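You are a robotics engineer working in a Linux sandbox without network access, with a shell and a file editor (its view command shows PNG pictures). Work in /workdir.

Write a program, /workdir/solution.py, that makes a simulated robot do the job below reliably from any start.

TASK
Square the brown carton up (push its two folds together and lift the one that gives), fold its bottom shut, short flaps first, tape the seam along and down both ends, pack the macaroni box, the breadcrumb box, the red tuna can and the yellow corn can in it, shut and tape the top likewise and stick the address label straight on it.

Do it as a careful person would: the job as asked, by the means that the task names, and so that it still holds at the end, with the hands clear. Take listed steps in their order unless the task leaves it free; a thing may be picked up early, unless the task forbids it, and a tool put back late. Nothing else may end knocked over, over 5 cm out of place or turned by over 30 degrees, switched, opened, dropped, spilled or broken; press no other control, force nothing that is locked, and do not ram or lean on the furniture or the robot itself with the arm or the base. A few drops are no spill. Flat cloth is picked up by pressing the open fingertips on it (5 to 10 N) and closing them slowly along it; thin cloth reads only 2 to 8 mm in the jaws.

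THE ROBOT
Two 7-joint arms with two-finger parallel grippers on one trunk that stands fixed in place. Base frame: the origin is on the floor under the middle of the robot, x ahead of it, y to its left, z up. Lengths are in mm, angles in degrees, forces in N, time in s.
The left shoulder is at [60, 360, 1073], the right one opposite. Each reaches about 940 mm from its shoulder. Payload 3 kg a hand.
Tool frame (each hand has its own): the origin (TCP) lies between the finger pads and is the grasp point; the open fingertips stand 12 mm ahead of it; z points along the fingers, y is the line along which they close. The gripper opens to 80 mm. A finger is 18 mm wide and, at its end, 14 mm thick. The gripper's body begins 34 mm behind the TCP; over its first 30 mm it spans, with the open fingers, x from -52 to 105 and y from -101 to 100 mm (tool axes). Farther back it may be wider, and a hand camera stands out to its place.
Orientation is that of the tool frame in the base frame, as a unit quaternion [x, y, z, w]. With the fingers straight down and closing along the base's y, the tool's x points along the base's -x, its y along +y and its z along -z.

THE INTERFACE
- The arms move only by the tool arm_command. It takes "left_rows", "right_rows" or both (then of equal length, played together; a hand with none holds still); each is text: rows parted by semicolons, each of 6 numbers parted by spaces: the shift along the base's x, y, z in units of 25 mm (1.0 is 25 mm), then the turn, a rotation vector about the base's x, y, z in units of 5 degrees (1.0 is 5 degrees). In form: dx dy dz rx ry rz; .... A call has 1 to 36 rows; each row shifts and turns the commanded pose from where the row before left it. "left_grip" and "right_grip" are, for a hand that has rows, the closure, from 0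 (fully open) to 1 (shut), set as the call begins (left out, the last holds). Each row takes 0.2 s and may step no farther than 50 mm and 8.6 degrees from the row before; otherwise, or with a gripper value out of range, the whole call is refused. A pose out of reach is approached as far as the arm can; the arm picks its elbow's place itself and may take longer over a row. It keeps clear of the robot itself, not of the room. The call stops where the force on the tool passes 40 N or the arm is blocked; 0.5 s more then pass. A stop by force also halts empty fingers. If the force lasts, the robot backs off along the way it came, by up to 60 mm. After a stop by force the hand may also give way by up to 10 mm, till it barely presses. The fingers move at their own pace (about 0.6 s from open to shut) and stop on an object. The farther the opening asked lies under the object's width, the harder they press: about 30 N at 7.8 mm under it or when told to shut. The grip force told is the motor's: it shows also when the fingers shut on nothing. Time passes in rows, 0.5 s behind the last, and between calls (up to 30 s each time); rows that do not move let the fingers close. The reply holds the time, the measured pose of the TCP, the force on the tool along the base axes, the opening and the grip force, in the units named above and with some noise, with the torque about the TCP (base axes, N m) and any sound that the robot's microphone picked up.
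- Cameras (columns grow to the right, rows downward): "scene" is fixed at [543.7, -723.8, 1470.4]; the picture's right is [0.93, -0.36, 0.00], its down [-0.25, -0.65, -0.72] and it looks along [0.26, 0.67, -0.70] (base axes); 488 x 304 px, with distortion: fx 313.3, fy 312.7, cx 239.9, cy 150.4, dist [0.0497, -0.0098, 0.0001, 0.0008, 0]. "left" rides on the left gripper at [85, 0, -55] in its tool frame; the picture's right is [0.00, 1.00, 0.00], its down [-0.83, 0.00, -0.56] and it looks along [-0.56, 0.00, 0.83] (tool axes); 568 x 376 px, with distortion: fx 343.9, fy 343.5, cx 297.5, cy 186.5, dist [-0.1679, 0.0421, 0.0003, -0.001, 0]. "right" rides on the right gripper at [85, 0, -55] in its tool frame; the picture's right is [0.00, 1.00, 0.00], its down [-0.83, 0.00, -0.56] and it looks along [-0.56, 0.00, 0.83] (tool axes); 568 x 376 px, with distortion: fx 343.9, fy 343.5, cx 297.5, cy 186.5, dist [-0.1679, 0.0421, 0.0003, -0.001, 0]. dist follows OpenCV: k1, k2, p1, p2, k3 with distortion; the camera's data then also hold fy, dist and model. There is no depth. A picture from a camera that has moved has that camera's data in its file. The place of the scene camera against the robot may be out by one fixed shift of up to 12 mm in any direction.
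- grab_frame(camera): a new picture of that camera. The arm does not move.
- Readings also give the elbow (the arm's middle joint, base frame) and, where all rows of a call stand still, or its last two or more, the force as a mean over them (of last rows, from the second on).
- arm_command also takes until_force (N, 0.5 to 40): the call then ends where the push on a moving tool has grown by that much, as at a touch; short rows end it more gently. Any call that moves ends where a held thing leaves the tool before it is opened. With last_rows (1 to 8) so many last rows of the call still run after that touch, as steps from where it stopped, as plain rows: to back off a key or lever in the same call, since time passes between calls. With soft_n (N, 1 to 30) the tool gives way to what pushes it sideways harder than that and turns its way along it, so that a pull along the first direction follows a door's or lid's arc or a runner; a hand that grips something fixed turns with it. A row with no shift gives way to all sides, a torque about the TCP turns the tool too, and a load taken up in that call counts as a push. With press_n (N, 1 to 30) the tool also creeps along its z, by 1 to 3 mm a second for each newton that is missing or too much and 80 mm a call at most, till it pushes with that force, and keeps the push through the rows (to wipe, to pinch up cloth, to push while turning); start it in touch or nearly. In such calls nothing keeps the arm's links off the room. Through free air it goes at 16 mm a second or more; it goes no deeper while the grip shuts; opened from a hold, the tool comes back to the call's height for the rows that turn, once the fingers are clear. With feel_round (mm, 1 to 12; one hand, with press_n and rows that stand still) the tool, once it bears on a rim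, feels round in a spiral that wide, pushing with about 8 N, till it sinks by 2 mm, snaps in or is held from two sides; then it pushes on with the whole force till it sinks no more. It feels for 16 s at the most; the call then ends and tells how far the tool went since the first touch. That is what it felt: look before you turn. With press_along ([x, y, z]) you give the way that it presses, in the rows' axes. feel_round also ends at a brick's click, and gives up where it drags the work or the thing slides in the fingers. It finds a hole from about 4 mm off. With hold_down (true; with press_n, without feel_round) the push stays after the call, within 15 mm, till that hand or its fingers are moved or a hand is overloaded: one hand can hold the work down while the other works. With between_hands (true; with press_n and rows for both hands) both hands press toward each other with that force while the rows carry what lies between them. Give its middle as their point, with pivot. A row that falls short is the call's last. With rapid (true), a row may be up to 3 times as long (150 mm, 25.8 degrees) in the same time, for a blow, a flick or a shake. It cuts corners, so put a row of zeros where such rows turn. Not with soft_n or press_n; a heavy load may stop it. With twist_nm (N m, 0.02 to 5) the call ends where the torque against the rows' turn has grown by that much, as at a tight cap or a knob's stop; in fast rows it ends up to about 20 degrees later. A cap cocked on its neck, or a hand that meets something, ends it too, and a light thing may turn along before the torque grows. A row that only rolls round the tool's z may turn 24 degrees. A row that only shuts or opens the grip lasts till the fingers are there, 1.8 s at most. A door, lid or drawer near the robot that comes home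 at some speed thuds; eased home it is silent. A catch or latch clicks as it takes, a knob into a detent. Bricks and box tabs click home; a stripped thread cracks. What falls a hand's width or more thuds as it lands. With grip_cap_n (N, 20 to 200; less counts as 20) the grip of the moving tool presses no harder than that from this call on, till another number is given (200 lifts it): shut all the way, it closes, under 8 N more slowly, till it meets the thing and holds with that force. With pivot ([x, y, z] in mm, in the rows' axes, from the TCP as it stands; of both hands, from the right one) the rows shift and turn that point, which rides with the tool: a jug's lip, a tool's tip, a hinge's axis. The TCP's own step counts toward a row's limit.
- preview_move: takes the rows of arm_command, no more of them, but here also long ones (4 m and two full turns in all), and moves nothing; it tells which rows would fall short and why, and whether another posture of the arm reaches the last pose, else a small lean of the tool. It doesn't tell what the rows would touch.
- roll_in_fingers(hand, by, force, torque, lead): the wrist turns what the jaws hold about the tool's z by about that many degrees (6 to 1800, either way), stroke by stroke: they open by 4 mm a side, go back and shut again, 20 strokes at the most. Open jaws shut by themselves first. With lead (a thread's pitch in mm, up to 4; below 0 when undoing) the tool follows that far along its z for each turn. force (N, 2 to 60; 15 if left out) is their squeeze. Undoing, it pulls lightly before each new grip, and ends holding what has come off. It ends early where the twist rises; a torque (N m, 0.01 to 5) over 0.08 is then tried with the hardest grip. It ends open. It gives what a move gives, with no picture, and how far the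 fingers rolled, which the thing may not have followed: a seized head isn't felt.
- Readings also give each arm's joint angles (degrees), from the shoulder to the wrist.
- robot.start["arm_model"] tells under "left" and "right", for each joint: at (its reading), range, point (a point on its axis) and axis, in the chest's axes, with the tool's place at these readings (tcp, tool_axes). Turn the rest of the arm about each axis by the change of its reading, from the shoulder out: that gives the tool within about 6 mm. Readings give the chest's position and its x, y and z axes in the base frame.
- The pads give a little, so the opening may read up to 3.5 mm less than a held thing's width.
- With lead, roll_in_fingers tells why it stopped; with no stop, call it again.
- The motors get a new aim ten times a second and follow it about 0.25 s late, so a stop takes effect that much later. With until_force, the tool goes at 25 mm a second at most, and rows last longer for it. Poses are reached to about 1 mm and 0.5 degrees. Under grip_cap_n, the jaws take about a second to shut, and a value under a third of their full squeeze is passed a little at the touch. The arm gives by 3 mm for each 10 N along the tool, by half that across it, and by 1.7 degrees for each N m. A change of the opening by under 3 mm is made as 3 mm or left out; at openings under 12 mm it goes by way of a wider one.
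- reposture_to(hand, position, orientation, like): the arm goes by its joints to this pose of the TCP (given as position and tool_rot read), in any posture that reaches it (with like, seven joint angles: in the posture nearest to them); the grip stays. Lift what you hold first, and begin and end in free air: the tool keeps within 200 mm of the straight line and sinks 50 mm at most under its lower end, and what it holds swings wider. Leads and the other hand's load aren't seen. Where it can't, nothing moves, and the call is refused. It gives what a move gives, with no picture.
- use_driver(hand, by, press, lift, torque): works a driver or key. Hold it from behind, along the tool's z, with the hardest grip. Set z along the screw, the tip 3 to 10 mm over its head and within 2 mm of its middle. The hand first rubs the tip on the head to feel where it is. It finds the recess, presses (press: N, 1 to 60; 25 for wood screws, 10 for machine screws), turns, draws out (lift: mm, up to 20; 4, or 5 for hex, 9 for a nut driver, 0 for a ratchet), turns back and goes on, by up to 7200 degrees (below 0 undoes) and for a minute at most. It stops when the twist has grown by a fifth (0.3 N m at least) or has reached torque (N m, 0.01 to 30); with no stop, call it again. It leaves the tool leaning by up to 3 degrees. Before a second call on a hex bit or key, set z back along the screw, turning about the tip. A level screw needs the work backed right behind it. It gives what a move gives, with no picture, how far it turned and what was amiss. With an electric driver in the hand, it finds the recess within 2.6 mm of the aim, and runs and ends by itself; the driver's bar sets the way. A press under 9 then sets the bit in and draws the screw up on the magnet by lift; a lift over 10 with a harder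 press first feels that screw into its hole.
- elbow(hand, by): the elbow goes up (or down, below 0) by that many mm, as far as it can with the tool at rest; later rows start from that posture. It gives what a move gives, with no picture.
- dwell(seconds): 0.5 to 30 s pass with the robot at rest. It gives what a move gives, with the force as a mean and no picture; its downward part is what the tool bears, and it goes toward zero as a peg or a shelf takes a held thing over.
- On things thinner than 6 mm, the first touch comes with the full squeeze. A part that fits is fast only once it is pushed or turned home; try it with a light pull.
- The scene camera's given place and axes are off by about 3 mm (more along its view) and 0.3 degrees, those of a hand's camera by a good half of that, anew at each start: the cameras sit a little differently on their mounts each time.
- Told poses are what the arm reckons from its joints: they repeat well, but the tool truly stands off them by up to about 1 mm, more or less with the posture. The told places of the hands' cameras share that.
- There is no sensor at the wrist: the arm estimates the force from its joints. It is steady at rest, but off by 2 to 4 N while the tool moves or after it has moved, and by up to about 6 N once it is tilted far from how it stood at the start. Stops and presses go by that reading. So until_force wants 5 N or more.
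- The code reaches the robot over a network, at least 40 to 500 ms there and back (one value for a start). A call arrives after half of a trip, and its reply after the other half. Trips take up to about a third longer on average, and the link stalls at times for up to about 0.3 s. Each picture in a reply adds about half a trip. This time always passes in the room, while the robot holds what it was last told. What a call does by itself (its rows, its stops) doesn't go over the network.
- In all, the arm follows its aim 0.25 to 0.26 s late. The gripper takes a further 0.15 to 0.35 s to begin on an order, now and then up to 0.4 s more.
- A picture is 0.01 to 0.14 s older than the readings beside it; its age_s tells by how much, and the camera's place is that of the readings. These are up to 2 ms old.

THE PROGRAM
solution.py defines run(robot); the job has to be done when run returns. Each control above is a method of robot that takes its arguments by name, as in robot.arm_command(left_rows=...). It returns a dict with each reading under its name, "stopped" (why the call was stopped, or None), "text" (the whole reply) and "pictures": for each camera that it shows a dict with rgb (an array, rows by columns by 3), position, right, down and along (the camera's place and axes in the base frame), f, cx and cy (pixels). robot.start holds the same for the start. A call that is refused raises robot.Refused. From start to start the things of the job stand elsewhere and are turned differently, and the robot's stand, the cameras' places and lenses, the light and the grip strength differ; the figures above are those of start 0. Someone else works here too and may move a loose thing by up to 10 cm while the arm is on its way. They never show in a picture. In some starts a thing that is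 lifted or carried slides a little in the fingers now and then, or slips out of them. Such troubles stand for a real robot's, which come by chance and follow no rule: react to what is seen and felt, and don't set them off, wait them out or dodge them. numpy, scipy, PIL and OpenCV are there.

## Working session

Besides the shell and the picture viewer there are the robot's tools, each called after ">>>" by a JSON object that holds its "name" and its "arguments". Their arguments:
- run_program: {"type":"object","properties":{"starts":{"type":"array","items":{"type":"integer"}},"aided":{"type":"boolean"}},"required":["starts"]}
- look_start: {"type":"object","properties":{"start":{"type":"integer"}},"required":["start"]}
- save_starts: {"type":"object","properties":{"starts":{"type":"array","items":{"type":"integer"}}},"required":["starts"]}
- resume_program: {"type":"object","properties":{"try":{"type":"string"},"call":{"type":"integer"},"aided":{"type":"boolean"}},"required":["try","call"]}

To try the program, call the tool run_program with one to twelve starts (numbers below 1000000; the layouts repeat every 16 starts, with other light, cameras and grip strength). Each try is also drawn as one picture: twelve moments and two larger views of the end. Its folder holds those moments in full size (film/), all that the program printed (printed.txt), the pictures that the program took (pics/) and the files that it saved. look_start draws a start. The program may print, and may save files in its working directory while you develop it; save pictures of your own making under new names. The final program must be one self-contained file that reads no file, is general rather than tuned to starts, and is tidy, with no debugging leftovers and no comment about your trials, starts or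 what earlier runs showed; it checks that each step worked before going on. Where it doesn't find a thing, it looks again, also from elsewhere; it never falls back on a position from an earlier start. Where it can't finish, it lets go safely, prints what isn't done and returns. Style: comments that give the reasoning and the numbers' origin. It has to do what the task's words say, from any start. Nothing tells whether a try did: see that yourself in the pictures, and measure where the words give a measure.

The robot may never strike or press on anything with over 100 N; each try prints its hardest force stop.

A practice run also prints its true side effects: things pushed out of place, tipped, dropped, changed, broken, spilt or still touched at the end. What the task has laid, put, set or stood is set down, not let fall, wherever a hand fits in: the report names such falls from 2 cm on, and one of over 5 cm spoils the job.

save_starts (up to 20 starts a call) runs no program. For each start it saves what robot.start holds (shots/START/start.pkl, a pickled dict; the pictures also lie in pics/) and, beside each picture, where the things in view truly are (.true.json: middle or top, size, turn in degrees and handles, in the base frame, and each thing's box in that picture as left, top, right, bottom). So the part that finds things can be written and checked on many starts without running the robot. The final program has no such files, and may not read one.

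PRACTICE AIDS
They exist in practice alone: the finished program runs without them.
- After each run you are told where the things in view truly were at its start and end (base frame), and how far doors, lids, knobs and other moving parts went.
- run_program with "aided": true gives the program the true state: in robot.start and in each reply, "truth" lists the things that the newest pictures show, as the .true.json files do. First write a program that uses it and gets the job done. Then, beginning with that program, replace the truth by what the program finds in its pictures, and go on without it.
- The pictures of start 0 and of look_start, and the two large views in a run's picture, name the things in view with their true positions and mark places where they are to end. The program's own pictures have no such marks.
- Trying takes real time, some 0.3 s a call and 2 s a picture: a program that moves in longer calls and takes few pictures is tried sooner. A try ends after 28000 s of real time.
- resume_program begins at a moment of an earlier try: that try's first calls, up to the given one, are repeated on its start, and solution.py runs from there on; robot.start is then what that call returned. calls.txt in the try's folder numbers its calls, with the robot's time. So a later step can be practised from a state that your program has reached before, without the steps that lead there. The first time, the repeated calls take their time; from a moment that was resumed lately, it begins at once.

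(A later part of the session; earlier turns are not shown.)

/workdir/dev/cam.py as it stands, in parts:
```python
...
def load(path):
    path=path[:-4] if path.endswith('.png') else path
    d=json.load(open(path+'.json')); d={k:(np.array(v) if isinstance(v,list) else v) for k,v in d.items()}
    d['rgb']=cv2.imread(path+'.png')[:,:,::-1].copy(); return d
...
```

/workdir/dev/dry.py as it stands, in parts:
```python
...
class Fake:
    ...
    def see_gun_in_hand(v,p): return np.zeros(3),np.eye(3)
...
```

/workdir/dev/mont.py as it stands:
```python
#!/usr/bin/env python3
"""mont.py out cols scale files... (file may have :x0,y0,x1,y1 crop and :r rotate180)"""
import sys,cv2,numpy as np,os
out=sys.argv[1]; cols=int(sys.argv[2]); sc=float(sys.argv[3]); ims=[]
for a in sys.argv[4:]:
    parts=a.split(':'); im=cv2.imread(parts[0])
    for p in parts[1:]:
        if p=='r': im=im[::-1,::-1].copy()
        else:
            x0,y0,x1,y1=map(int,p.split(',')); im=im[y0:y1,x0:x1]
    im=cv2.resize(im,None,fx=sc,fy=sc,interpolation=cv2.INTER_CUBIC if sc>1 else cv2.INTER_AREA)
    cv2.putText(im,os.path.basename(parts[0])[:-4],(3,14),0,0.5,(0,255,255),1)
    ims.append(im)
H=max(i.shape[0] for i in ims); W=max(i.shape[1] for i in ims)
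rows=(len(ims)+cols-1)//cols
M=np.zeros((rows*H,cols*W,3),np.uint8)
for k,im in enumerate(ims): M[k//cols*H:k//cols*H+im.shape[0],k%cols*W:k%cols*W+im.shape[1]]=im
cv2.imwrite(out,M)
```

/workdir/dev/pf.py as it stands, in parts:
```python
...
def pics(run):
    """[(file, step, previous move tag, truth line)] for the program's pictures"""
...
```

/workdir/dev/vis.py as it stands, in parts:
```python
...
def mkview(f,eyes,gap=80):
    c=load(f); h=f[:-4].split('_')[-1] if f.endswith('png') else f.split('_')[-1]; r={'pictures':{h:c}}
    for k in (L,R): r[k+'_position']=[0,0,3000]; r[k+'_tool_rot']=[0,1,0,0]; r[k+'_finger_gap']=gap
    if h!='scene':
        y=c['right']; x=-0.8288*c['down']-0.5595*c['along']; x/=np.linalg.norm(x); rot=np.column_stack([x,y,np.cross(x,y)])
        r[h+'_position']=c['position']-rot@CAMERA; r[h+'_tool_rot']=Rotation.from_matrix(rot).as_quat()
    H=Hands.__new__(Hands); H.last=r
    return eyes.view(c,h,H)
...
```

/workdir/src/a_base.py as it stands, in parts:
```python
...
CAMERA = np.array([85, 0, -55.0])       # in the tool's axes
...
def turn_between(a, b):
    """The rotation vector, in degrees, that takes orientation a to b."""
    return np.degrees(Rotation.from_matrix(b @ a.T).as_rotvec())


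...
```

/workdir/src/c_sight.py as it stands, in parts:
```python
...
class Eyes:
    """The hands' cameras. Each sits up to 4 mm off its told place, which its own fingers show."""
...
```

>>> {"name": "run_program", "arguments": {"starts": [0,4,7,8,3,9], "aided": true}}

```text
start 0: the program ran to its end; ended at 596 s after 241 calls; force stops 0; side effects: kit carton back bottom is still touched; kit carton front bottom is still touched; picture: runs/041_start0/film.png
truly, at the start (base frame, mm): brown carton middle [718.0, -132.0, 752.0], turned -92.0 degrees; macaroni box middle [911.0, -155.0, 770.0], turned 178.0 degrees; brown carton inside top [673.0, -130.0, 828.0], turned -92.0 degrees; breadcrumb box middle [900.0, -293.0, 767.0], turned -114.0 degrees; red tuna can middle [740.0, 150.0, 769.0], turned 91.0 degrees; yellow corn can middle [752.0, 65.0, 771.0], turned -135.0 degrees; address label middle [853.0, 62.0, 825.0], turned -94.0 degrees; brown carton left bottom flap middle [634.0, -93.0, 758.0], turned to 0.0 degrees (shut 90.0, open 0.0); brown carton back bottom flap middle [623.0, -278.0, 761.0], turned to 0.0 degrees (shut 90.0, open 0.0); brown carton front bottom flap middle [629.0, -128.0, 752.0], turned to 0.0 degrees (shut 90.0, open 0.0); brown carton right bottom flap middle [625.0, -313.0, 754.0], turned to -0.0 degrees (shut 90.0, open 0.0); brown carton left wall middle [719.0, -97.0, 758.0], turned to 2.0 degrees (shut 90.0, open 0.0); brown carton back wall middle [711.0, -282.0, 761.0], turned to 178.0 degrees (shut 90.0, open 0.0); brown carton right wall middle [710.0, -317.0, 754.0], turned to 2.0 degrees (shut 90.0, open 0.0); label feeder middle [879.0, 61.0, 787.0], turned -94.0 degrees; brown carton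 left top flap middle [804.0, -100.0, 758.0], turned to 0.0 degrees (shut 90.0, open 0.0)
truly, at the end (base frame, mm): brown carton middle [676.0, -171.0, 876.0], turned 3.0 degrees; macaroni box middle [830.0, -235.0, 804.0], turned -87.0 degrees; brown carton inside top [671.0, -94.0, 921.0], turned 3.0 degrees; breadcrumb box middle [826.0, -236.0, 767.0], turned -90.0 degrees; red tuna can middle [740.0, 150.0, 769.0], turned 91.0 degrees; yellow corn can middle [584.0, 153.0, 771.0], turned 135.0 degrees; address label middle [853.0, 62.0, 825.0], turned -94.0 degrees; brown carton left bottom flap middle [601.0, -99.0, 923.0], turned to 90.0 degrees (shut 90.0, open 0.0); brown carton left wall middle [563.0, -100.0, 876.0], turned to 87.4 degrees (shut 90.0, open 0.0); brown carton front bottom flap middle [673.0, -133.0, 927.0], turned to 90.3 degrees (shut 90.0, open 0.0); brown carton back bottom flap middle [676.0, -55.0, 927.0], turned to 90.3 degrees (shut 90.0, open 0.0); brown carton back wall middle [674.0, -17.0, 876.0], turned to 92.6 degrees (shut 90.0, open 0.0); brown carton right bottom flap middle [748.0, -88.0, 923.0], turned to 90.0 degrees (shut 90.0, open 0.0); brown carton left top flap middle [563.0, -100.0, 791.0], turned to -0.3 degrees (shut 90.0, open 0.0); brown carton front top flap middle [676.0, -170.0, 788.0], turned to 1.5 degrees (shut 90.0, open 0.0); brown carton right wall middle [786.0, -88.0, 876.0], turned to 87.4 degrees (shut 90.0, open 0.0)
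truly, parts that move: brown carton left bottom flap turns from 90 (shut) to 0 (open) degrees: 0 at the start, 0 to 127.5 on the way, 90 at the end; brown carton back bottom flap turns from 90 (shut) to 0 (open) degrees: 0 at the start, -62.9 to 90.3 on the way, 90.3 at the end; brown carton front bottom flap turns from 90 (shut) to 0 (open) degrees: 0 at the start, -63.3 to 90.3 on the way, 90.3 at the end; brown carton right bottom flap turns from 90 (shut) to 0 (open) degrees: -0 at the start, -1.2 to 127.5 on the way, 90 at the end; brown carton left wall turns from 90 (shut) to 0 (open) degrees: 2 at the start, 2 to 135.1 on the way, 87.4 at the end; brown carton back wall turns from 90 (shut) to 0 (open) degrees: 178 at the start, 45 to 178 on the way, 92.6 at the end; brown carton right wall turns from 90 (shut) to 0 (open) degrees: 2 at the start, 2 to 135.1 on the way, 87.4 at the end; brown carton left top flap turns from 90 (shut) to 0 (open) degrees: 0 at the start, -0.4 to 0 on the way, -0.3 at the end
FAILED tape the bottom the tape would not go on

start 4: the program ran to its end; ended at 553 s after 240 calls; force stops 0; side effects: kit carton back bottom is still touched; kit carton front bottom is still touched; picture: runs/041_start4/film.png
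truly, at the start (base frame, mm): macaroni box middle [924.0, -263.0, 770.0], turned -142.0 degrees; brown carton inside top [678.0, -325.0, 828.0], turned -90.0 degrees; breadcrumb box middle [924.0, -450.0, 767.0], turned 175.0 degrees; red tuna can middle [765.0, -9.0, 769.0], turned 10.0 degrees; yellow corn can middle [605.0, -130.0, 771.0], turned -32.0 degrees; address label middle [848.0, -55.0, 825.0], turned -90.0 degrees; brown carton back bottom flap middle [634.0, -475.0, 761.0], turned to 0.0 degrees (shut 90.0, open 0.0); brown carton front bottom flap middle [634.0, -325.0, 752.0], turned to 0.0 degrees (shut 90.0, open 0.0); brown carton right bottom flap middle [638.0, -510.0, 754.0], turned to -0.0 degrees (shut 90.0, open 0.0); brown carton left bottom flap middle [638.0, -290.0, 758.0], turned to 0.0 degrees (shut 90.0, open 0.0); brown carton back wall middle [723.0, -475.0, 761.0], turned to 178.0 degrees (shut 90.0, open 0.0); brown carton left wall middle [723.0, -290.0, 758.0], turned to 2.0 degrees (shut 90.0, open 0.0)
truly, at the end (base frame, mm): brown carton middle [671.0, -226.0, 876.0], turned -18.0 degrees; macaroni box middle [827.0, -347.0, 804.0], turned 90.0 degrees; brown carton inside top [695.0, -152.0, 921.0], turned -18.0 degrees; breadcrumb box middle [827.0, -345.0, 767.0], turned 90.0 degrees; yellow corn can middle [585.0, 7.0, 771.0], turned -32.0 degrees; address label middle [848.0, -55.0, 825.0], turned -90.0 degrees; brown carton left bottom flap middle [625.0, -131.0, 923.0], turned to 90.0 degrees (shut 90.0, open 0.0); brown carton left wall middle [589.0, -119.0, 876.0], turned to 88.9 degrees (shut 90.0, open 0.0); brown carton front bottom flap middle [683.0, -189.0, 927.0], turned to 90.3 degrees (shut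 90.0, open 0.0); brown carton back bottom flap middle [709.0, -116.0, 927.0], turned to 90.3 degrees (shut 90.0, open 0.0); brown carton back wall middle [720.0, -80.0, 876.0], turned to 91.1 degrees (shut 90.0, open 0.0); brown carton right bottom flap middle [766.0, -174.0, 923.0], turned to 90.0 degrees (shut 90.0, open 0.0); brown carton front top flap middle [672.0, -225.0, 788.0], turned to 1.5 degrees (shut 90.0, open 0.0); brown carton right wall middle [803.0, -186.0, 876.0], turned to 88.9 degrees (shut 90.0, open 0.0); brown carton right top flap middle [802.0, -187.0, 792.0], turned to -0.0 degrees (shut 90.0, open 0.0); label feeder middle [874.0, -55.0, 787.0], turned -90.0 degrees
truly, parts that move: brown carton back bottom flap turns from 90 (shut) to 0 (open) degrees: 0 at the start, -61.5 to 90.3 on the way, 90.3 at the end; brown carton front bottom flap turns from 90 (shut) to 0 (open) degrees: 0 at the start, -63.2 to 90.3 on the way, 90.3 at the end; brown carton right bottom flap turns from 90 (shut) to 0 (open) degrees: -0 at the start, -1.3 to 127.6 on the way, 90 at the end; brown carton left bottom flap turns from 90 (shut) to 0 (open) degrees: 0 at the start, 0 to 124.3 on the way, 90 at the end; brown carton back wall turns from 90 (shut) to 0 (open) degrees: 178 at the start, 45 to 178 on the way, 91.1 at the end; brown carton left wall turns from 90 (shut) to 0 (open) degrees: 2 at the start, 2 to 135.1 on the way, 88.9 at the end; brown carton left top flap turns from 90 (shut) to 0 (open) degrees: 0 at the start, 0 to 4.2 on the way, 0.9 at the end; brown carton back top flap turns from 90 (shut) to 0 (open) degrees: 0 at the start, -1.3 to 1.7 on the way, 0.4 at the end
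FAILED tape the bottom the tape would not go on

start 7: the program ran to its end; ended at 878 s after 355 calls; force stops 0; side effects: none; picture: runs/041_start7/film.png
truly, at the start (base frame, mm): brown carton middle [735.0, -298.0, 752.0], turned -92.0 degrees; macaroni box middle [924.0, -172.0, 770.0], turned -70.0 degrees; brown carton inside top [690.0, -297.0, 828.0], turned -92.0 degrees; breadcrumb box middle [925.0, -388.0, 767.0], turned 1.0 degrees; red tuna can middle [634.0, -107.0, 769.0], turned 131.0 degrees; yellow corn can middle [668.0, 37.0, 771.0], turned -89.0 degrees; address label middle [839.0, -7.0, 825.0], turned -85.0 degrees; brown carton back bottom flap middle [641.0, -445.0, 761.0], turned to 0.0 degrees (shut 90.0, open 0.0); brown carton right bottom flap middle [644.0, -480.0, 754.0], turned to -0.0 degrees (shut 90.0, open 0.0); label feeder middle [865.0, -5.0, 787.0], turned -85.0 degrees; brown carton front bottom flap middle [646.0, -295.0, 752.0], turned to 0.0 degrees (shut 90.0, open 0.0); brown carton left bottom flap middle [651.0, -260.0, 758.0], turned to 0.0 degrees (shut 90.0, open 0.0); brown carton back wall middle [730.0, -448.0, 761.0], turned to 178.0 degrees (shut 90.0, open 0.0); brown carton left wall middle [736.0, -263.0, 758.0], turned to 2.0 degrees (shut 90.0, open 0.0); brown carton back top flap middle [819.0, -451.0, 761.0], turned to 0.0 degrees (shut 90.0, open 0.0); red tape gun middle [751.0, -632.0, 779.0], turned 17.0 degrees
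truly, at the end (base frame, mm): brown carton middle [657.0, -254.0, 802.0], turned 179.0 degrees; address label middle [654.0, -143.0, 855.0], turned -92.0 degrees; brown carton right top flap middle [581.0, -175.0, 849.0], turned to 89.9 degrees (shut 90.0, open 0.0); brown carton back top flap middle [652.0, -138.0, 853.0], turned to 90.2 degrees (shut 90.0, open 0.0); brown carton front top flap middle [657.0, -216.0, 853.0], turned to 90.1 degrees (shut 90.0, open 0.0); brown carton right wall middle [543.0, -176.0, 802.0], turned to 87.4 degrees (shut 90.0, open 0.0); brown carton back wall middle [652.0, -100.0, 802.0], turned to 92.6 degrees (shut 90.0, open 0.0); brown carton left top flap middle [728.0, -179.0, 849.0], turned to 89.9 degrees (shut 90.0, open 0.0); brown carton back bottom flap middle [652.0, -138.0, 752.0], turned to 90.0 degrees (shut 90.0, open 0.0); brown carton left wall middle [767.0, -178.0, 802.0], turned to 87.4 degrees (shut 90.0, open 0.0)
truly, parts that move: brown carton back bottom flap turns from 90 (shut) to 0 (open) degrees: 0 at the start, -62.9 to 90.3 on the way, 90 at the end; brown carton right bottom flap turns from 90 (shut) to 0 (open) degrees: -0 at the start, -1.3 to 128 on the way, 89.7 at the end; brown carton front bottom flap turns from 90 (shut) to 0 (open) degrees: 0 at the start, -63.8 to 90.3 on the way, 90 at the end; brown carton left bottom flap turns from 90 (shut) to 0 (open) degrees: 0 at the start, 0 to 126 on the way, 89.7 at the end; brown carton back wall turns from 90 (shut) to 0 (open) degrees: 178 at the start, 45 to 178 on the way, 92.6 at the end; brown carton left wall turns from 90 (shut) to 0 (open) degrees: 2 at the start, 2 to 135.1 on the way, 87.4 at the end; brown carton back top flap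 turns from 90 (shut) to 0 (open) degrees: 0 at the start, -82.5 to 90.3 on the way, 90.2 at the end; brown carton left top flap turns from 90 (shut) to 0 (open) degrees: 0 at the start, 0 to 125.5 on the way, 89.9 at the end

start 8: the program ran to its end; ended at 217 s after 89 calls; force stops 0; side effects: none; picture: runs/041_start8/film.png
truly, at the start (base frame, mm): brown carton middle [706.0, -48.0, 752.0], turned -94.0 degrees; macaroni box middle [913.0, -88.0, 770.0], turned 174.0 degrees; brown carton inside top [661.0, -44.0, 828.0], turned -94.0 degrees; breadcrumb box middle [882.0, -182.0, 767.0], turned 9.0 degrees; red tuna can middle [649.0, 137.0, 769.0], turned 130.0 degrees; yellow corn can middle [915.0, 127.0, 771.0], turned 164.0 degrees; address label middle [756.0, 235.0, 825.0], turned -74.0 degrees; label feeder middle [781.0, 242.0, 787.0], turned -74.0 degrees; brown carton left bottom flap middle [624.0, -6.0, 758.0], turned to 0.0 degrees (shut 90.0, open 0.0); brown carton back bottom flap middle [606.0, -190.0, 761.0], turned to 0.0 degrees (shut 90.0, open 0.0); brown carton right bottom flap middle [607.0, -226.0, 754.0], turned to -0.0 degrees (shut 90.0, open 0.0); brown carton left wall middle [708.0, -13.0, 758.0], turned to 2.0 degrees (shut 90.0, open 0.0); brown carton front bottom flap middle [617.0, -41.0, 752.0], turned to 0.0 degrees (shut 90.0, open 0.0); brown carton back wall middle [694.0, -197.0, 761.0], turned to 178.0 degrees (shut 90.0, open 0.0); brown carton right wall middle [692.0, -232.0, 754.0], turned to 2.0 degrees (shut 90.0, open 0.0); brown carton left top flap middle [793.0, -19.0, 758.0], turned to 0.0 degrees (shut 90.0, open 0.0)
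truly, at the end (base frame, mm): brown carton middle [670.0, -2.0, 752.0], turned -92.0 degrees; macaroni box middle [826.0, -148.0, 804.0], turned -92.0 degrees; breadcrumb box middle [823.0, -144.0, 767.0], turned 94.0 degrees; red tuna can middle [614.0, 260.0, 769.0], turned -170.0 degrees; yellow corn can middle [915.0, 127.0, 771.0], turned 164.0 degrees; address label middle [756.0, 235.0, 825.0], turned -74.0 degrees; brown carton back bottom flap middle [580.0, -42.0, 899.0], turned to 0.0 degrees (shut 90.0, open 0.0); brown carton back wall middle [668.0, -45.0, 899.0], turned to 106.8 degrees (shut 90.0, open 0.0); brown carton right bottom flap middle [580.0, -133.0, 825.0], turned to -1.4 degrees (shut 90.0, open 0.0); brown carton left bottom flap middle [589.0, 91.0, 826.0], turned to 0.0 degrees (shut 90.0, open 0.0); brown carton back top flap middle [757.0, -49.0, 900.0], turned to -1.3 degrees (shut 90.0, open 0.0); brown carton right wall middle [665.0, -136.0, 825.0], turned to 73.2 degrees (shut 90.0, open 0.0); brown carton left wall middle [674.0, 88.0, 826.0], turned to 73.2 degrees (shut 90.0, open 0.0); brown carton right top flap middle [750.0, -139.0, 825.0], turned to -0.0 degrees (shut 90.0, open 0.0); brown carton left top flap middle [758.0, 81.0, 825.0], turned to 5.7 degrees (shut 90.0, open 0.0); brown carton front bottom flap middle [581.0, 1.0, 752.0], turned to -0.0 degrees (shut 90.0, open 0.0)
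truly, parts that move: brown carton left bottom flap turns from 90 (shut) to 0 (open) degrees: 0 at the start, 0 to 0 on the way, 0 at the end; brown carton back bottom flap turns from 90 (shut) to 0 (open) degrees: 0 at the start, 0 to 0 on the way, 0 at the end; brown carton right bottom flap turns from 90 (shut) to 0 (open) degrees: -0 at the start, -1.5 to -0 on the way, -1.4 at the end; brown carton left wall turns from 90 (shut) to 0 (open) degrees: 2 at the start, 2 to 135 on the way, 73.2 at the end; brown carton front bottom flap turns from 90 (shut) to 0 (open) degrees: 0 at the start, -0.1 to 0.1 on the way, -0 at the end; brown carton back wall turns from 90 (shut) to 0 (open) degrees: 178 at the start, 45 to 178 on the way, 106.8 at the end; brown carton right wall turns from 90 (shut) to 0 (open) degrees: 2 at the start, 2 to 135 on the way, 73.2 at the end; brown carton left top flap turns from 90 (shut) to 0 (open) degrees: 0 at the start, 0 to 17.5 on the way, 5.7 at the end
FAILED square the carton up it stands 18 degrees out of square

start 3: the program ran to its end; ended at 34 s after 22 calls; force stops 0; side effects: none; picture: runs/041_start3/film.png
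truly, at the start (base frame, mm): brown carton middle [723.0, -25.0, 752.0], turned -90.0 degrees; macaroni box middle [893.0, 37.0, 770.0], turned 79.0 degrees; brown carton inside top [678.0, -25.0, 828.0], turned -90.0 degrees; breadcrumb box middle [928.0, -194.0, 767.0], turned -89.0 degrees; red tuna can middle [689.0, 276.0, 769.0], turned 143.0 degrees; yellow corn can middle [588.0, 251.0, 771.0], turned 16.0 degrees; address label middle [848.0, 245.0, 825.0], turned -90.0 degrees; brown carton back bottom flap middle [634.0, -175.0, 761.0], turned to 0.0 degrees (shut 90.0, open 0.0); brown carton back wall middle [723.0, -175.0, 761.0], turned to 178.0 degrees (shut 90.0, open 0.0); brown carton front bottom flap middle [634.0, -25.0, 752.0], turned to 0.0 degrees (shut 90.0, open 0.0); brown carton left bottom flap middle [638.0, 10.0, 758.0], turned to 0.0 degrees (shut 90.0, open 0.0); brown carton left wall middle [723.0, 10.0, 758.0], turned to 2.0 degrees (shut 90.0, open 0.0); brown carton back top flap middle [812.0, -175.0, 761.0], turned to 0.0 degrees (shut 90.0, open 0.0); label feeder middle [874.0, 245.0, 787.0], turned -90.0 degrees; red tape gun middle [747.0, -396.0, 779.0], turned 10.0 degrees
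truly, at the end (base frame, mm): brown carton middle [670.0, -20.0, 752.0], turned -89.0 degrees; macaroni box middle [893.0, 37.0, 770.0], turned 79.0 degrees; brown carton inside top [625.0, -21.0, 828.0], turned -89.0 degrees; breadcrumb box middle [921.0, -202.0, 767.0], turned -89.0 degrees; red tuna can middle [689.0, 276.0, 769.0], turned 143.0 degrees; yellow corn can middle [588.0, 251.0, 771.0], turned 16.0 degrees; address label middle [848.0, 245.0, 825.0], turned -90.0 degrees; brown carton back top flap middle [760.0, -169.0, 761.0], turned to 0.0 degrees (shut 90.0, open 0.0); brown carton back wall middle [671.0, -170.0, 761.0], turned to 178.0 degrees (shut 90.0, open 0.0); red tape gun middle [747.0, -396.0, 779.0], turned 10.0 degrees; brown carton front top flap middle [759.0, -19.0, 752.0], turned to 0.1 degrees (shut 90.0, open 0.0); brown carton back bottom flap middle [583.0, -171.0, 761.0], turned to 0.0 degrees (shut 90.0, open 0.0); brown carton left top flap middle [754.0, 16.0, 758.0], turned to 0.0 degrees (shut 90.0, open 0.0); brown carton left wall middle [670.0, 15.0, 758.0], turned to 2.0 degrees (shut 90.0, open 0.0); leaflet middle [1094.0, -120.0, 883.0], turned -90.0 degrees; brown carton front bottom flap middle [581.0, -21.0, 752.0], turned to 0.0 degrees (shut 90.0, open 0.0)
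truly, parts that move: brown carton back bottom flap turns from 90 (shut) to 0 (open) degrees: 0 at the start, 0 to 0 on the way, 0 at the end; brown carton back wall turns from 90 (shut) to 0 (open) degrees: 178 at the start, 178 to 178 on the way, 178 at the end; brown carton front bottom flap turns from 90 (shut) to 0 (open) degrees: 0 at the start, 0 to 0 on the way, 0 at the end; brown carton left bottom flap turns from 90 (shut) to 0 (open) degrees: 0 at the start, 0 to 0 on the way, 0 at the end; brown carton left wall turns from 90 (shut) to 0 (open) degrees: 2 at the start, 2 to 2 on the way, 2 at the end; brown carton back top flap turns from 90 (shut) to 0 (open) degrees: 0 at the start, 0 to 0 on the way, 0 at the end; brown carton right bottom flap turns from 90 (shut) to 0 (open) degrees: -0 at the start, -0 to -0 on the way, -0 at the end; brown carton right wall turns from 90 (shut) to 0 (open) degrees: 2 at the start, 2 to 2 on the way, 2 at the end
FAILED make room for the carton the breadcrumb box is out of reach

start 9: the program ran to its end; ended at 213 s after 119 calls; force stops 0; side effects: none; picture: runs/041_start9/film.png
truly, at the start (base frame, mm): macaroni box middle [915.0, -171.0, 770.0], turned -85.0 degrees; brown carton inside top [679.0, -191.0, 828.0], turned -101.0 degrees; breadcrumb box middle [902.0, -356.0, 767.0], turned -27.0 degrees; red tuna can middle [761.0, -2.0, 769.0], turned -95.0 degrees; yellow corn can middle [658.0, 84.0, 771.0], turned -166.0 degrees; address label middle [905.0, 82.0, 825.0], turned -79.0 degrees; brown carton back bottom flap middle [608.0, -330.0, 761.0], turned to 0.0 degrees (shut 90.0, open 0.0); brown carton back wall middle [695.0, -347.0, 761.0], turned to 178.0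 degrees (shut 90.0, open 0.0); brown carton front bottom flap middle [636.0, -183.0, 752.0], turned to 0.0 degrees (shut 90.0, open 0.0); brown carton back top flap middle [782.0, -364.0, 761.0], turned to 0.0 degrees (shut 90.0, open 0.0); brown carton left bottom flap middle [646.0, -149.0, 758.0], turned to 0.0 degrees (shut 90.0, open 0.0); brown carton left wall middle [730.0, -165.0, 758.0], turned to 2.0 degrees (shut 90.0, open 0.0); red tape gun middle [746.0, -553.0, 779.0], turned 11.0 degrees; brown carton front top flap middle [810.0, -217.0, 752.0], turned to 0.0 degrees (shut 90.0, open 0.0); brown carton left top flap middle [813.0, -181.0, 758.0], turned to 0.0 degrees (shut 90.0, open 0.0)
truly, at the end (base frame, mm): brown carton middle [672.0, -177.0, 752.0], turned -92.0 degrees; macaroni box middle [828.0, -319.0, 804.0], turned -91.0 degrees; brown carton inside top [627.0, -175.0, 829.0], turned -92.0 degrees; breadcrumb box middle [828.0, -318.0, 767.0], turned 90.0 degrees; red tuna can middle [707.0, 81.0, 769.0], turned -80.0 degrees; yellow corn can middle [587.0, 63.0, 771.0], turned -161.0 degrees; address label middle [905.0, 82.0, 825.0], turned -79.0 degrees; brown carton back bottom flap middle [579.0, -316.0, 805.0], turned to 0.0 degrees (shut 90.0, open 0.0); brown carton back wall middle [668.0, -318.0, 805.0], turned to 160.6 degrees (shut 90.0, open 0.0); brown carton right bottom flap middle [582.0, -356.0, 777.0], turned to -0.0 degrees (shut 90.0, open 0.0); brown carton left bottom flap middle [588.0, -135.0, 780.0], turned to 0.0 degrees (shut 90.0, open 0.0); brown carton left wall middle [673.0, -137.0, 780.0], turned to 19.4 degrees (shut 90.0, open 0.0); brown carton back top flap middle [757.0, -320.0, 805.0], turned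 to 0.0 degrees (shut 90.0, open 0.0); brown carton front bottom flap middle [583.0, -174.0, 752.0], turned to -0.0 degrees (shut 90.0, open 0.0); brown carton right top flap middle [752.0, -360.0, 777.0], turned to -0.0 degrees (shut 90.0, open 0.0)
truly, parts that move: brown carton back bottom flap turns from 90 (shut) to 0 (open) degrees: 0 at the start, 0 to 0 on the way, 0 at the end; brown carton back wall turns from 90 (shut) to 0 (open) degrees: 178 at the start, 123 to 178 on the way, 160.6 at the end; brown carton front bottom flap turns from 90 (shut) to 0 (open) degrees: 0 at the start, -0.1 to 0.1 on the way, -0 at the end; brown carton back top flap turns from 90 (shut) to 0 (open) degrees: 0 at the start, 0 to 0 on the way, 0 at the end; brown carton left bottom flap turns from 90 (shut) to 0 (open) degrees: 0 at the start, 0 to 0 on the way, 0 at the end; brown carton left wall turns from 90 (shut) to 0 (open) degrees: 2 at the start, 2 to 57 on the way, 19.4 at the end; brown carton front top flap turns from 90 (shut) to 0 (open) degrees: 0 at the start, 0 to 0.1 on the way, 0.1 at the end; brown carton left top flap turns from 90 (shut) to 0 (open) degrees: 0 at the start, 0 to 0 on the way, 0 at the end
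FAILED square the carton up did not see the squared carton
```

```bash
cd /workdir; W=135 dev/s 041_start4 | sed -n '/STEP 6/,$p' | grep -v "pic \|left q" | head -60
```

```text
STEP 6 tape the bottom
#143 t329 r look_at_c:914 e1.6/0 677 -400 1188 F 1 -0 -1 g80 
SEE carton [ 672 -196 927. ] y2 [90 90. 82 89 2.6] q0.95/0.98/174 ERR [ 1 -0 0. ] 0.7
#145 t334 r close_in:884 e0.8/0 705 -720 879 F 1 -0 -0 g80 
SEE gun [ 657 -730 779. ] y9 q0.99/1.00/192 ERR [-0 -1 0. ] -0.1
#147 t336 r take_gun:1395 e0.7/0 705 -721 819 F 1 -1 -0 g60 
#148 t338 r take_gun:1397 e0.8/0 705 -721 779 F 0 -0 -0 g60 
#149 t339 r take_gun:1397 e1.5/0 706 -722 780 F -0 0 1 g22 
#150 t341 r take_gun:1398 e0.7/0 704 -721 928 F 1 0 -5 g22 
#151 t346 r run_gun:1417 e0.5/0 833 -188 1158 F -4 -1 -4 g22 
#153 t352 r tape:1373 e1.2/0 706 -721 804 F 1 -0 -1 g22 
#154 t353 r tape:1373 e2.2/0 705 -722 781 F 1 -1 1 g22 
#155 t355 r tape:1373 e2.2/0 704 -722 781 F 0 0 0 g60 
#156 t357 r tape:1374 e1.0/0 704 -721 928 F 2 -0 -0 g60 
#157 t359 l tape:1375 e0.8/0 655 -59 1009 F 1 1 -1 g61 
#158 t365 l look_at_c:914 e1.5/0 538 -50 1188 F 1 -0 0 g79 
#158 t365 r look_at_c:914 e1.3/0 536 -342 1187 F 1 -0 -1 g80 
SEE carton NOT the long flaps stand at 75 and 91 degrees
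#161 t367 l look_at_c:914 e0.8/0 504 -93 1187 F -0 1 1 g79 
#161 t367 r look_at_c:914 e0.6/0 503 -299 1188 F 1 -1 0 g80 
SEE carton [ 683 -179 927. ] y-6 [88 90 77 90. 2.6] q0.79/0.99/413 ERR [ 1 -1 0. ] 0.6
#164 t372 r travel_al:938 e1.3/0 844 -197 982 F 1 -1 -0 g80 
#164 t372 l travel_al:938 e1.6/0 519 147 1100 F 0 1 2 g79 
#166 t378 r tape:1380 e1.5/0 467 -168 1029 F 1 -1 -0 g80 
#168 t383 l shut_agai:1344 e1.0/0 645 -109 993 F 1 0 2 g79 
#168 t383 r shut_agai:1344 e1.3/0 746 -249 989 F -3 0 1 g0 
#169 t386 r shut_agai:1345 e2.9/0 750 -214 943 F -2 -1 9 g0 
#170 t389 l hold_shut:1357 e1.3/0 614 -150 1011 F -0 -0 -0 g61 
#171 t392 l hold_shut:1358 e9.3/0 612 -168 942 F 1 0 18 g61 
#172 t395 r hold_shut:1359 e1.4/0 738 -312 1019 F -1 -0 -0 g0 
#173 t401 r look_at_c:914 e1.6/0 693 -385 1187 F -0 -1 0 g80 
SEE carton NOT the long flaps stand at 80 and 71 degrees
#175 t404 r look_at_c:914 e0.5/0 640 -379 1188 F -0 -0 -0 g80 
SEE carton [ 683 -177 927. ] y-6 [80 80 82 84 3.1] q0.95/0.99/185 ERR [ 2 -0 0. ] -0.2
#177 t408 r close_in:884 e1.1/0 706 -721 879 F 1 -0 0 g80 
SEE gun [ 656 -731. 779. ] y9 q1.00/1.00/192 ERR [-0 -1. 0. ] -0.1
#179 t409 r take_gun:1395 e0.6/0 704 -722 818 F 0 0 0 g60 
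#180 t412 r take_gun:1397 e0.8/0 704 -722 778 F 1 -0 0 g60 
#181 t414 r take_gun:1397 e0.5/0 703 -722 779 F 1 0 2 g22 
#182 t415 r take_gun:1398 e0.4/0 703 -722 928 F 1 -0 -5 g22 
#183 t420 r run_gun:1417 e1.1/0 842 -195 1158 F -4 -0 -5 g22 
#185 t426 r tape:1373 e0.8/0 704 -723 804 F -0 -0 -1 g22 
#186 t428 r tape:1373 e1.0/0 704 -722 780 F -0 -0 1 g22 stopped in row 1 (right hand): UF
#187 t430 r tape:1373 e0.9/0 703 -722 779 F 0 -1 1 g60 
#188 t432 r tape:1374 e1.4/0 703 -722 928 F 1 -0 -0 g60 
#189 t434 l tape:1375 e9.3/0 687 -40 1019 F 2 0 -0 g61 
#190 t440 l look_at_c:914 e8.7/0 546 -34 1197 F -1 1 -0 g79 
#190 t440 r look_at_c:914 e1.8/0 546 -323 1187 F 1 -2 -0 g80 
SEE carton [ 685 -172 927. ] y-9 [77 94 30 92 2.3] q0.83/0.85/357 ERR [ 0 -2 0. ] 0.3
#193 t445 r travel_al:938 e1.2/0 845 -200 983 F 0 -1 -0 g80 
#193 t445 l travel_al:938 e0.6/0 520 149 1099 F 0 0 0 g79 
#195 t451 r tape:1380 e1.7/0 469 -154 1030 F 0 0 0 g80 
#197 t457 l shut_agai:1344 e1.9/0 650 -100 994 F 2 -0 1 g79 
#197 t457 r shut_agai:1344 e1.2/0 744 -246 988 F -1 -1 -0 g0 
#198 t461 r shut_agai:1345 e3.0/0 750 -211 943 F -3 -1 7 g0 
#199 t463 l hold_shut:1357 e2.0/0 619 -139 1011 F 1 0 -0 g61 
#200 t467 l hold_shut:1358 e9.4/0 614 -158 942 F 0 1 18 g61 
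#201 t470 r hold_shut:1359 e1.4/0 733 -308 1019 F -1 0 1 g0 
#202 t476 r look_at_c:914 e1.5/0 695 -378 1188 F 1 -0 -1 g79 
SEE carton NOT the long flaps stand at 82 and 75 degrees
```

```bash
cd /workdir; ls runs/041_start4/pics | grep png | tail -32 | tr '\n' ' '; cat dev/pf.py; cat dev/i5.py | head -40
```

```text
161_left.png 162_right.png 179_right.png 181_right.png 188_right.png 196_left.png 197_right.png 199_left.png 200_right.png 203_right.png 205_right.png 213_right.png 215_right.png 217_right.png 224_right.png 232_left.png 233_right.png 235_right.png 237_right.png 245_right.png 247_right.png 249_right.png 256_right.png 268_left.png 269_right.png 271_left.png 272_right.png 274_right.png 276_right.png 283_left.png 284_right.png 285_scene.png import re,glob
def pics(run):
    """[(file, step, previous move tag, truth line)] for the program's pictures"""
    fs=sorted(f for f in glob.glob('/workdir/runs/%s/pics/*.png'%run) if not f.split('/')[-1].startswith('000'))
    out=[]; step=-1; tag=''
    for l in open('/workdir/runs/%s/log.txt'%run):
        if l.startswith('STEP'): step=int(l.split()[1])
        m=re.match(r'#\d+ t\d+ [lr] (\S+):',l)
        if m: tag=m.group(1)
        if re.match(r'#\d+ pic',l): out.append([fs[len(out)],step,tag,''])
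        if 'TRUTH' in l and out: out[-1][3]=l
        if l.startswith('SEE carton') and 'NOT' not in l:
            v=[float(x) for x in re.findall(r'-?\d+\.?\d*',l)[:4]]; out[-1].append(v)
    last=None
    for o in out:
        if len(o)>4: last=o[4]
        else: o.append(last)
    return out
exec(open('/workdir/dev/vis.py').read())
from pf import pics
for run in sys.argv[1:]:
    e=Eyes(); P=pics(run)
    for h in (L,R): mkview([p[0] for p in P if p[0].endswith(h+'.png')][0],e)
    for i,(f,step,tag,t,c) in enumerate(P):
        if tag=='leave':
            v=mkview(f,e); C=Frame(c[:3],c[3]); print(run,step,[int(area_inside(v,C,*a)) for a in (('blue',44),('orange',34),('grey',74))])
        if step in (6,14) and (i+1==len(P) or P[i+1][1]!=step) and len(P)>i+2:
            c=P[i+2][4]; C=Frame(c[:3],c[3]); vs=[mkview(g[0],e) for g in P[i-1:i+3]]; print(run,step,shows_tape(vs,C),shows_tape(vs[:2],C),shows_tape(vs[1:],C))
e=Eyes(); vs=[mkview(p[0],e) for p in pics('039_start4')[:2]]; print(see_label(vs).origin)
e=Eyes(); P=pics('039_start7'); [mkview(p[0],e) for p in P[:2]]
for k in (-6,-4,-2):
    try: print(see_goods([mkview(p[0],e) for p in P[k:][:2]],TUNA).origin)
    except NotSeen as x: print(x)
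for f in '022_start11/pics/162 036_start12/pics/359 040_start0/pics/185'.split():
    e=Eyes(); mkview('shots/%s/pics/000_right.png'%f.split('start')[1].split('/')[0],e); c=load('runs/'+f+'_right.png'); v=mkview('runs/'+f+'_right.png',e,22)
    y=c['right']; x=-0.8288*c['down']-0.5595*c['along']; x/=np.linalg.norm(x); rot=np.column_stack([x,y,np.cross(x,y)])
    s,r=see_gun_in_hand(v,(c['position']-rot@CAMERA,rot)); print(s+r@vec(46,0,0),s+r@vec(-188,-34,0))
```

```bash
cd /workdir; P=runs/041_start4/pics; python3 dev/mont.py /tmp/m.png 3 0.85 $P/188_right.png $P/196_left.png $P/197_right.png $P/199_left.png $P/200_right.png $P/224_right.png; grep -A1 "^#15[29] \|^#16[02] \|^#184" runs/041_start4/log.txt | grep TRUTH | cut -c1-330; cat dev/vis.py | head -40
```

```text
   TRUTH address label [848, -55, 825] y-90 t0; back W 93@[671, -120, 876]; back b 90; back t 2; breadcrumb box [827, -345, 767] y90 t0; brown carton [670, -274, 876] y2 t90; front b 90; left W 87@[559, -201, 876]; left b 90; left t 1; macaroni box [827, -347, 804] y90 t0; red tape gun [857, -173, 1120] y65 t108; red tuna can [6
   TRUTH address label [848, -55, 825] y-90 t0; back W 92@[694, -102, 876]; back b 52; back t 1; breadcrumb box [827, -345, 767] y90 t0; brown carton [670, -254, 876] y-7 t90; front b 53; front t 1; left W 88@[571, -165, 876]; left b 89; left t 1; macaroni box [827, -347, 804] y90 t0; red tuna can [675, 7, 769] y99 t0; right b 8
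   TRUTH address label [848, -55, 825] y-90 t0; back W 92@[694, -102, 876]; back b 52; back t 1; breadcrumb box [827, -345, 767] y90 t0; brown carton [670, -254, 876] y-7 t90; front b 53; front t 1; left W 88@[571, -165, 876]; left b 89; left t 1; macaroni box [827, -347, 804] y90 t0; red tuna can [675, 7, 769] y99 t0; right b 8
   TRUTH address label [848, -55, 825] y-90 t0; back W 92@[694, -102, 876]; back b 52; breadcrumb box [827, -345, 767] y90 t0; brown carton [670, -254, 876] y-7 t90; front b 53; front t 1; left W 88@[571, -165, 876]; left b 89; left t 1; macaroni box [827, -347, 804] y90 t0; red tuna can [675, 7, 769] y99 t0; right W 88@[793, -1
   TRUTH address label [848, -55, 825] y-90 t0; back W 92@[693, -101, 876]; back b 90; breadcrumb box [827, -345, 767] y90 t0; brown carton [670, -253, 876] y-6 t90; front b 90; front t 1; left W 88@[571, -164, 876]; left b 90; left t 1; macaroni box [827, -347, 804] y90 t0; red tape gun [869, -183, 1118] y56 t108; red tuna can 
import sys,glob,json,pickle,os,time
os.chdir('/workdir'); sys.path.insert(0,'dev')
exec(''.join(open(f).read()+'\n' for f in sorted(glob.glob('src/[a-y]*.py'))))
from cam import load
np.set_printoptions(precision=1,suppress=True,linewidth=200)
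def mkview(f,eyes,gap=80):
    c=load(f); h=f[:-4].split('_')[-1] if f.endswith('png') else f.split('_')[-1]; r={'pictures':{h:c}}
    for k in (L,R): r[k+'_position']=[0,0,3000]; r[k+'_tool_rot']=[0,1,0,0]; r[k+'_finger_gap']=gap
    if h!='scene':
        y=c['right']; x=-0.8288*c['down']-0.5595*c['along']; x/=np.linalg.norm(x); rot=np.column_stack([x,y,np.cross(x,y)])
        r[h+'_position']=c['position']-rot@CAMERA; r[h+'_tool_rot']=Rotation.from_matrix(rot).as_quat()
    H=Hands.__new__(Hands); H.last=r
    return eyes.view(c,h,H)
def draw(v,fits,scale=1,crop=False):
    im=np.ascontiguousarray(np.uint8(v.rgb[:,:,::-1])); im[v.open==0]=im[v.open==0]//2+[60,0,60]
    im=cv2.resize(im,None,fx=scale,fy=scale,interpolation=cv2.INTER_CUBIC); allp=[]
    for f in fits:
        w,p,n=v.silhouette(f.parts(f.values))
        if not len(p): continue
        e,ok,fl=v.edges(f.colours,p,n,2); allp.append(p)
        for q,o in zip(p,ok): cv2.circle(im,tuple(int(t) for t in (q+0.5)*scale),1,(255,255,0) if o else (0,0,255),-1)
    return im
def sheet(ims,cols,out='/tmp/m.png'):
    H=max(i.shape[0] for i in ims); W=max(i.shape[1] for i in ims); M=np.zeros((-(-len(ims)//cols)*H,cols*W,3),np.uint8)
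    for k,im in enumerate(ims): M[k//cols*H:k//cols*H+im.shape[0],k%cols*W:k%cols*W+im.shape[1]]=im
    cv2.imwrite(out,M)
def shot(s):
    T={}
    for f in glob.glob(f'shots/{s}/pics/*.true.json'):
        d=json.load(open(f)); d=d if isinstance(d,list) else d.get('things',d)
        for t in d: T[t['name']]=t
    e=Eyes(); return [mkview(f'shots/{s}/pics/000_{h}.png',e) for h in (L,R)],T
```

View /tmp/m.png

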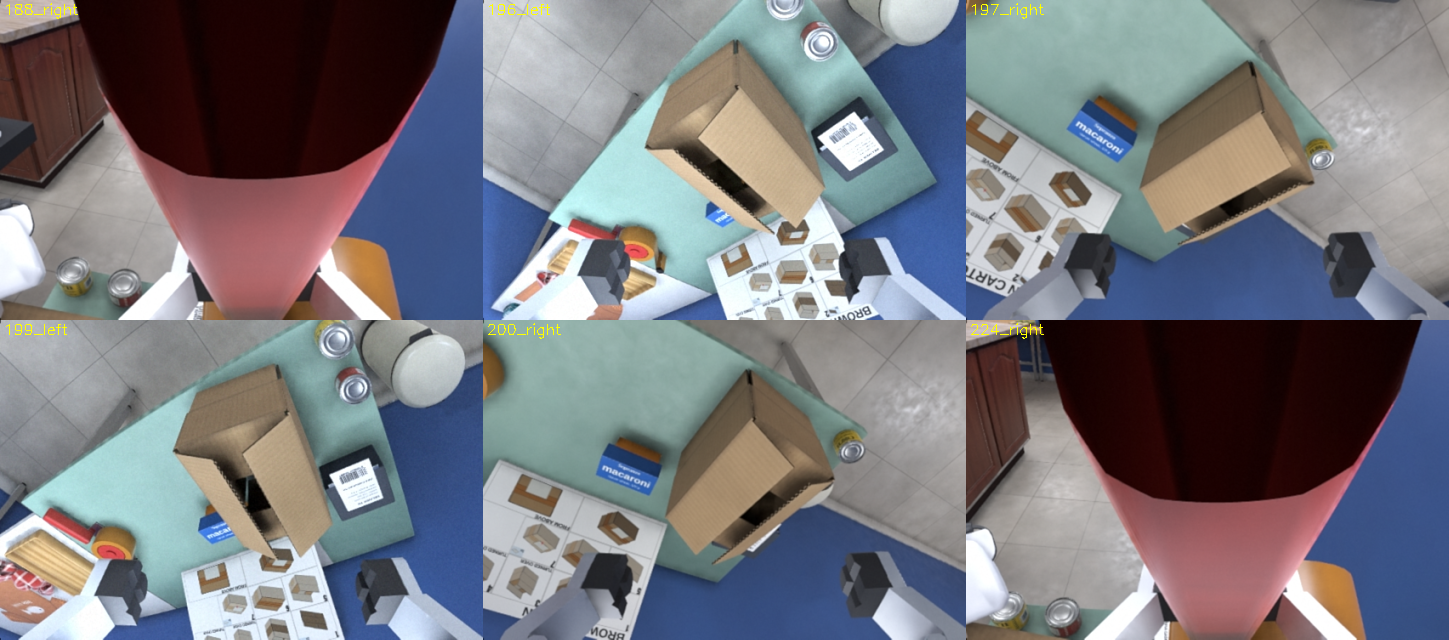

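```bash
cd /workdir; cat > dev/i6.py <<'E'
exec(open('/workdir/dev/vis.py').read())
from pf import pics
import re
F=[]
for run in sys.argv[1:]:
    for f,step,tag,t,c in pics(run):
        if tag=='run_gun' or (run.startswith('040') and f.endswith('185_right.png')):
            c=load(f); y=c['right']; x=-0.8288*c['down']-0.5595*c['along']; x/=np.linalg.norm(x); rot=np.column_stack([x,y,np.cross(x,y)]); p=c['position']-rot@CAMERA
            m=re.search(r'red tape gun \[(.*?)\] y(\S+) t(\d+)',t)
            e=Eyes(); [mkview(g[0],e) for g in pics(run)[:30] if g[0].endswith('right.png')]; v=mkview(f,e,22)
            try: s,r=see_gun_in_hand(v,(p,rot)); o='%s %.1f'%(s,turn_between(np.eye(3),r)[1])
            except NotSeen as x: o=x
            print(f[14:],m and ((np.array(eval(m.group(1)))-p)@rot,m.group(2),m.group(3)),o); F.append(f)
open('/tmp/F','w').write(' '.join(F))
E
python3 dev/i6.py 040_start0 041_start0 041_start4 041_start7; python3 dev/mont.py /tmp/m.png 4 0.6 $(cat /tmp/F)
```

```text
040_start0/pics/185_right.png None [0.  0.  0.6] 6.2
041_start0/pics/177_right.png (array([-45.5,  17.7,   0.4]), '10', '91') [0.  0.  0.7] 2.0
041_start0/pics/217_right.png (array([-44.9,  17.4,  -1.3]), '4', '90') [0.  0.  0.2] 0.5
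041_start0/pics/255_right.png (array([-46.8,  17.5,  -1.4]), '6', '90') [-0.  -0.  -0.7] 0.9
041_start4/pics/188_right.png (array([-40.9,  17.3,  16.6]), '65', '108') the tape gun sits askew in the hand
041_start4/pics/224_right.png (array([-43.3,  16.8,  16.3]), '56', '108') the tape gun sits askew in the hand
041_start4/pics/256_right.png (array([-43. ,  17.3,  12.8]), '52', '107') [-0.  -0.  -7.2] 12.2
041_start7/pics/191_right.png (array([-46.1,  17.5,  -1.2]), '3', '90') [-0.  -0.  -0.6] 0.5
041_start7/pics/357_right.png (array([-45.7,  17.2,  -0.4]), '-1', '90') [0.  0.  0.5] 0.8
```

View /tmp/m.png

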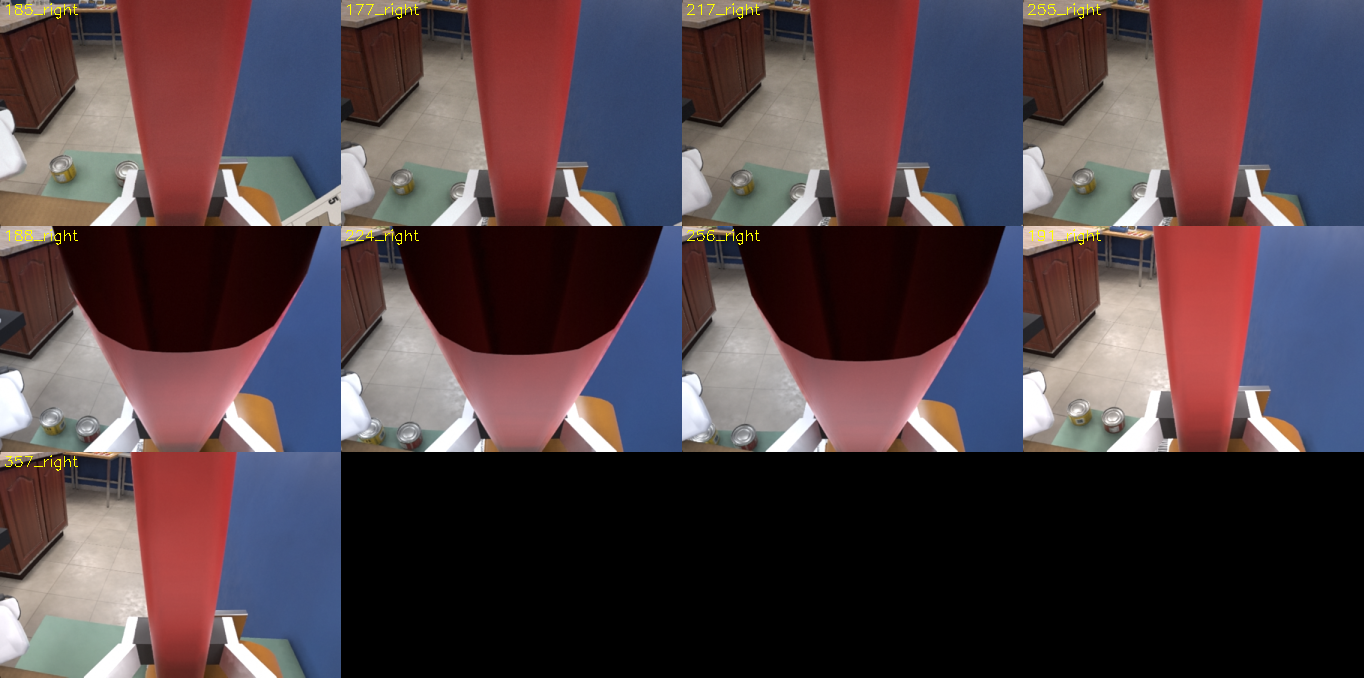

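```bash
cd /workdir; W=150 dev/s 041_start0 | sed -n '/STEP 6/,$p' | grep -v "pic \|look_at\|take_gun\|close_in\|SEE gun" | head -34; grep -h "grasp_force" runs/041_start*/calls.txt | head -2; head -c 600 runs/041_start4/calls.txt
```

```text
STEP 6 tape the bottom
SEE carton [672 -94 927. ] y2 [90 90. 81 90 3. ] q0.96/0.98/171 ERR [2 1. 0. ] 0.5
#142 t329 r run_gun:1417 e0.9/0 833 -88 1158 F 0 -4 -4 g21 
#144 t330 r run_gun:1420 e0.8/0 833 -88 1070 F -0 -3 -5 g21 
#145 t332 r run_gun:1423 e2.0/1 808 -89 1070 F 6 -4 -5 g22 heard: rip
#146 t337 r run_gun:1424 e3.2/0 743 -92 1131 F 1 -4 2 g21 heard: rip, rip, rip
#147 t340 l run_gun:1428 e0.9/0 659 -32 960 F 0 0 -0 g79 
#148 t341 l run_gun:1430 e9.1/0 660 -33 940 F -1 0 16 g79 
#149 t346 r run_gun:1431 e2.0/0 473 -104 1103 F 1 -4 -0 g22 heard: rip, rip, rip, rip
#150 t352 r run_gun:1433 e3.4/2 401 -106 994 F 1 -3 4 g27 heard: rip
#151 t356 r run_gun:1436 e1.7/0 402 -108 1207 F -0 -3 -5 g21 heard: snap
#152 t361 r tape:1373 e0.9/0 730 -495 804 F -0 -0 -4 g21 
#153 t363 r tape:1373 e1.5/0 731 -496 780 F -0 -0 -2 g21 
#154 t364 r tape:1373 e1.2/0 732 -496 779 F -0 0 0 g59 
#155 t365 r tape:1374 e0.7/0 731 -496 929 F 0 -2 -0 g59 
#156 t366 l tape:1375 e0.7/0 656 42 1010 F 1 0 -1 g79 
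SEE carton [673 -94 927. ] y2 [83. 86. 81 90. 2.8] q0.96/0.99/417 ERR [-0 -1 0. ] -0.3
#160 t377 r travel_al:938 e1.6/0 835 -86 984 F -1 -0 0 g79 
#160 t377 l travel_al:938 e0.6/0 520 250 1099 F -1 -0 0 g79 
#162 t383 r tape:1380 e1.9/0 457 -101 1028 F -0 -1 1 g79 
#164 t390 l shut_agai:1344 e0.6/0 625 -32 992 F 0 0 0 g79 
#164 t390 r shut_agai:1344 e1.1/0 746 -154 987 F 0 -2 -0 g0 
#165 t394 r shut_agai:1345 e2.7/0 745 -118 942 F -0 -1 4 g0 
#166 t395 l hold_shut:1357 e1.2/0 600 -75 1012 F -0 0 -2 g61 
#167 t399 l hold_shut:1358 e9.7/0 602 -96 942 F -1 1 16 g61 
#168 t401 r hold_shut:1359 e0.9/0 749 -216 1021 F 0 -2 -0 g0 
SEE carton [677 -94 927. ] y3 [76 90. 82 91. 3.1] q0.94/0.98/174 ERR [3 0 0. ] 0.1
#177 t423 r run_gun:1417 e1.2/0 838 -85 1159 F -0 -3 -4 g21 
#179 t425 r run_gun:1420 e1.1/0 837 -85 1068 F 0 -5 -3 g21 
#180 t427 r run_gun:1423 e1.0/1 811 -86 1070 F 5 -4 -3 g22 heard: rip
#181 t432 r run_gun:1424 e3.0/0 746 -89 1131 F 2 -3 3 g21 heard: rip, rip, rip
#182 t434 l run_gun:1428 e0.6/0 663 -32 959 F -0 1 -0 g79 
#183 t436 l run_gun:1430 e9.2/0 663 -33 941 F -1 1 15 g79 
#184 t441 r run_gun:1431 e1.5/0 478 -104 1103 F 0 -2 0 g22 heard: rip, rip, rip, rip
1 3.0 s arm_command
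2 3.1 s grab_frame
3 3.3 s grab_frame
4 10.2 s arm_command
5 10.3 s grab_frame
6 11.4 s arm_command
7 13.5 s arm_command
8 15.4 s arm_command
9 17.1 s arm_command
10 20.9 s arm_command
11 22.6 s arm_command
12 23.8 s arm_command
13 25.0 s arm_command
14 28.7 s arm_command
15 28.8 s grab_frame
16 29.0 s grab_frame
17 33.8 s arm_command
18 33.9 s grab_frame
19 35.5 s arm_command
20 37.6 s arm_command
21 39.3 s arm_command
22 40.9 s arm_command
23 42.8 s arm_command
24 44.8 s arm_command
25 46.0 s arm_command
26 47.2 s arm_command
27 50.7 s arm_command
28 50.8 s grab_frame
29 
```

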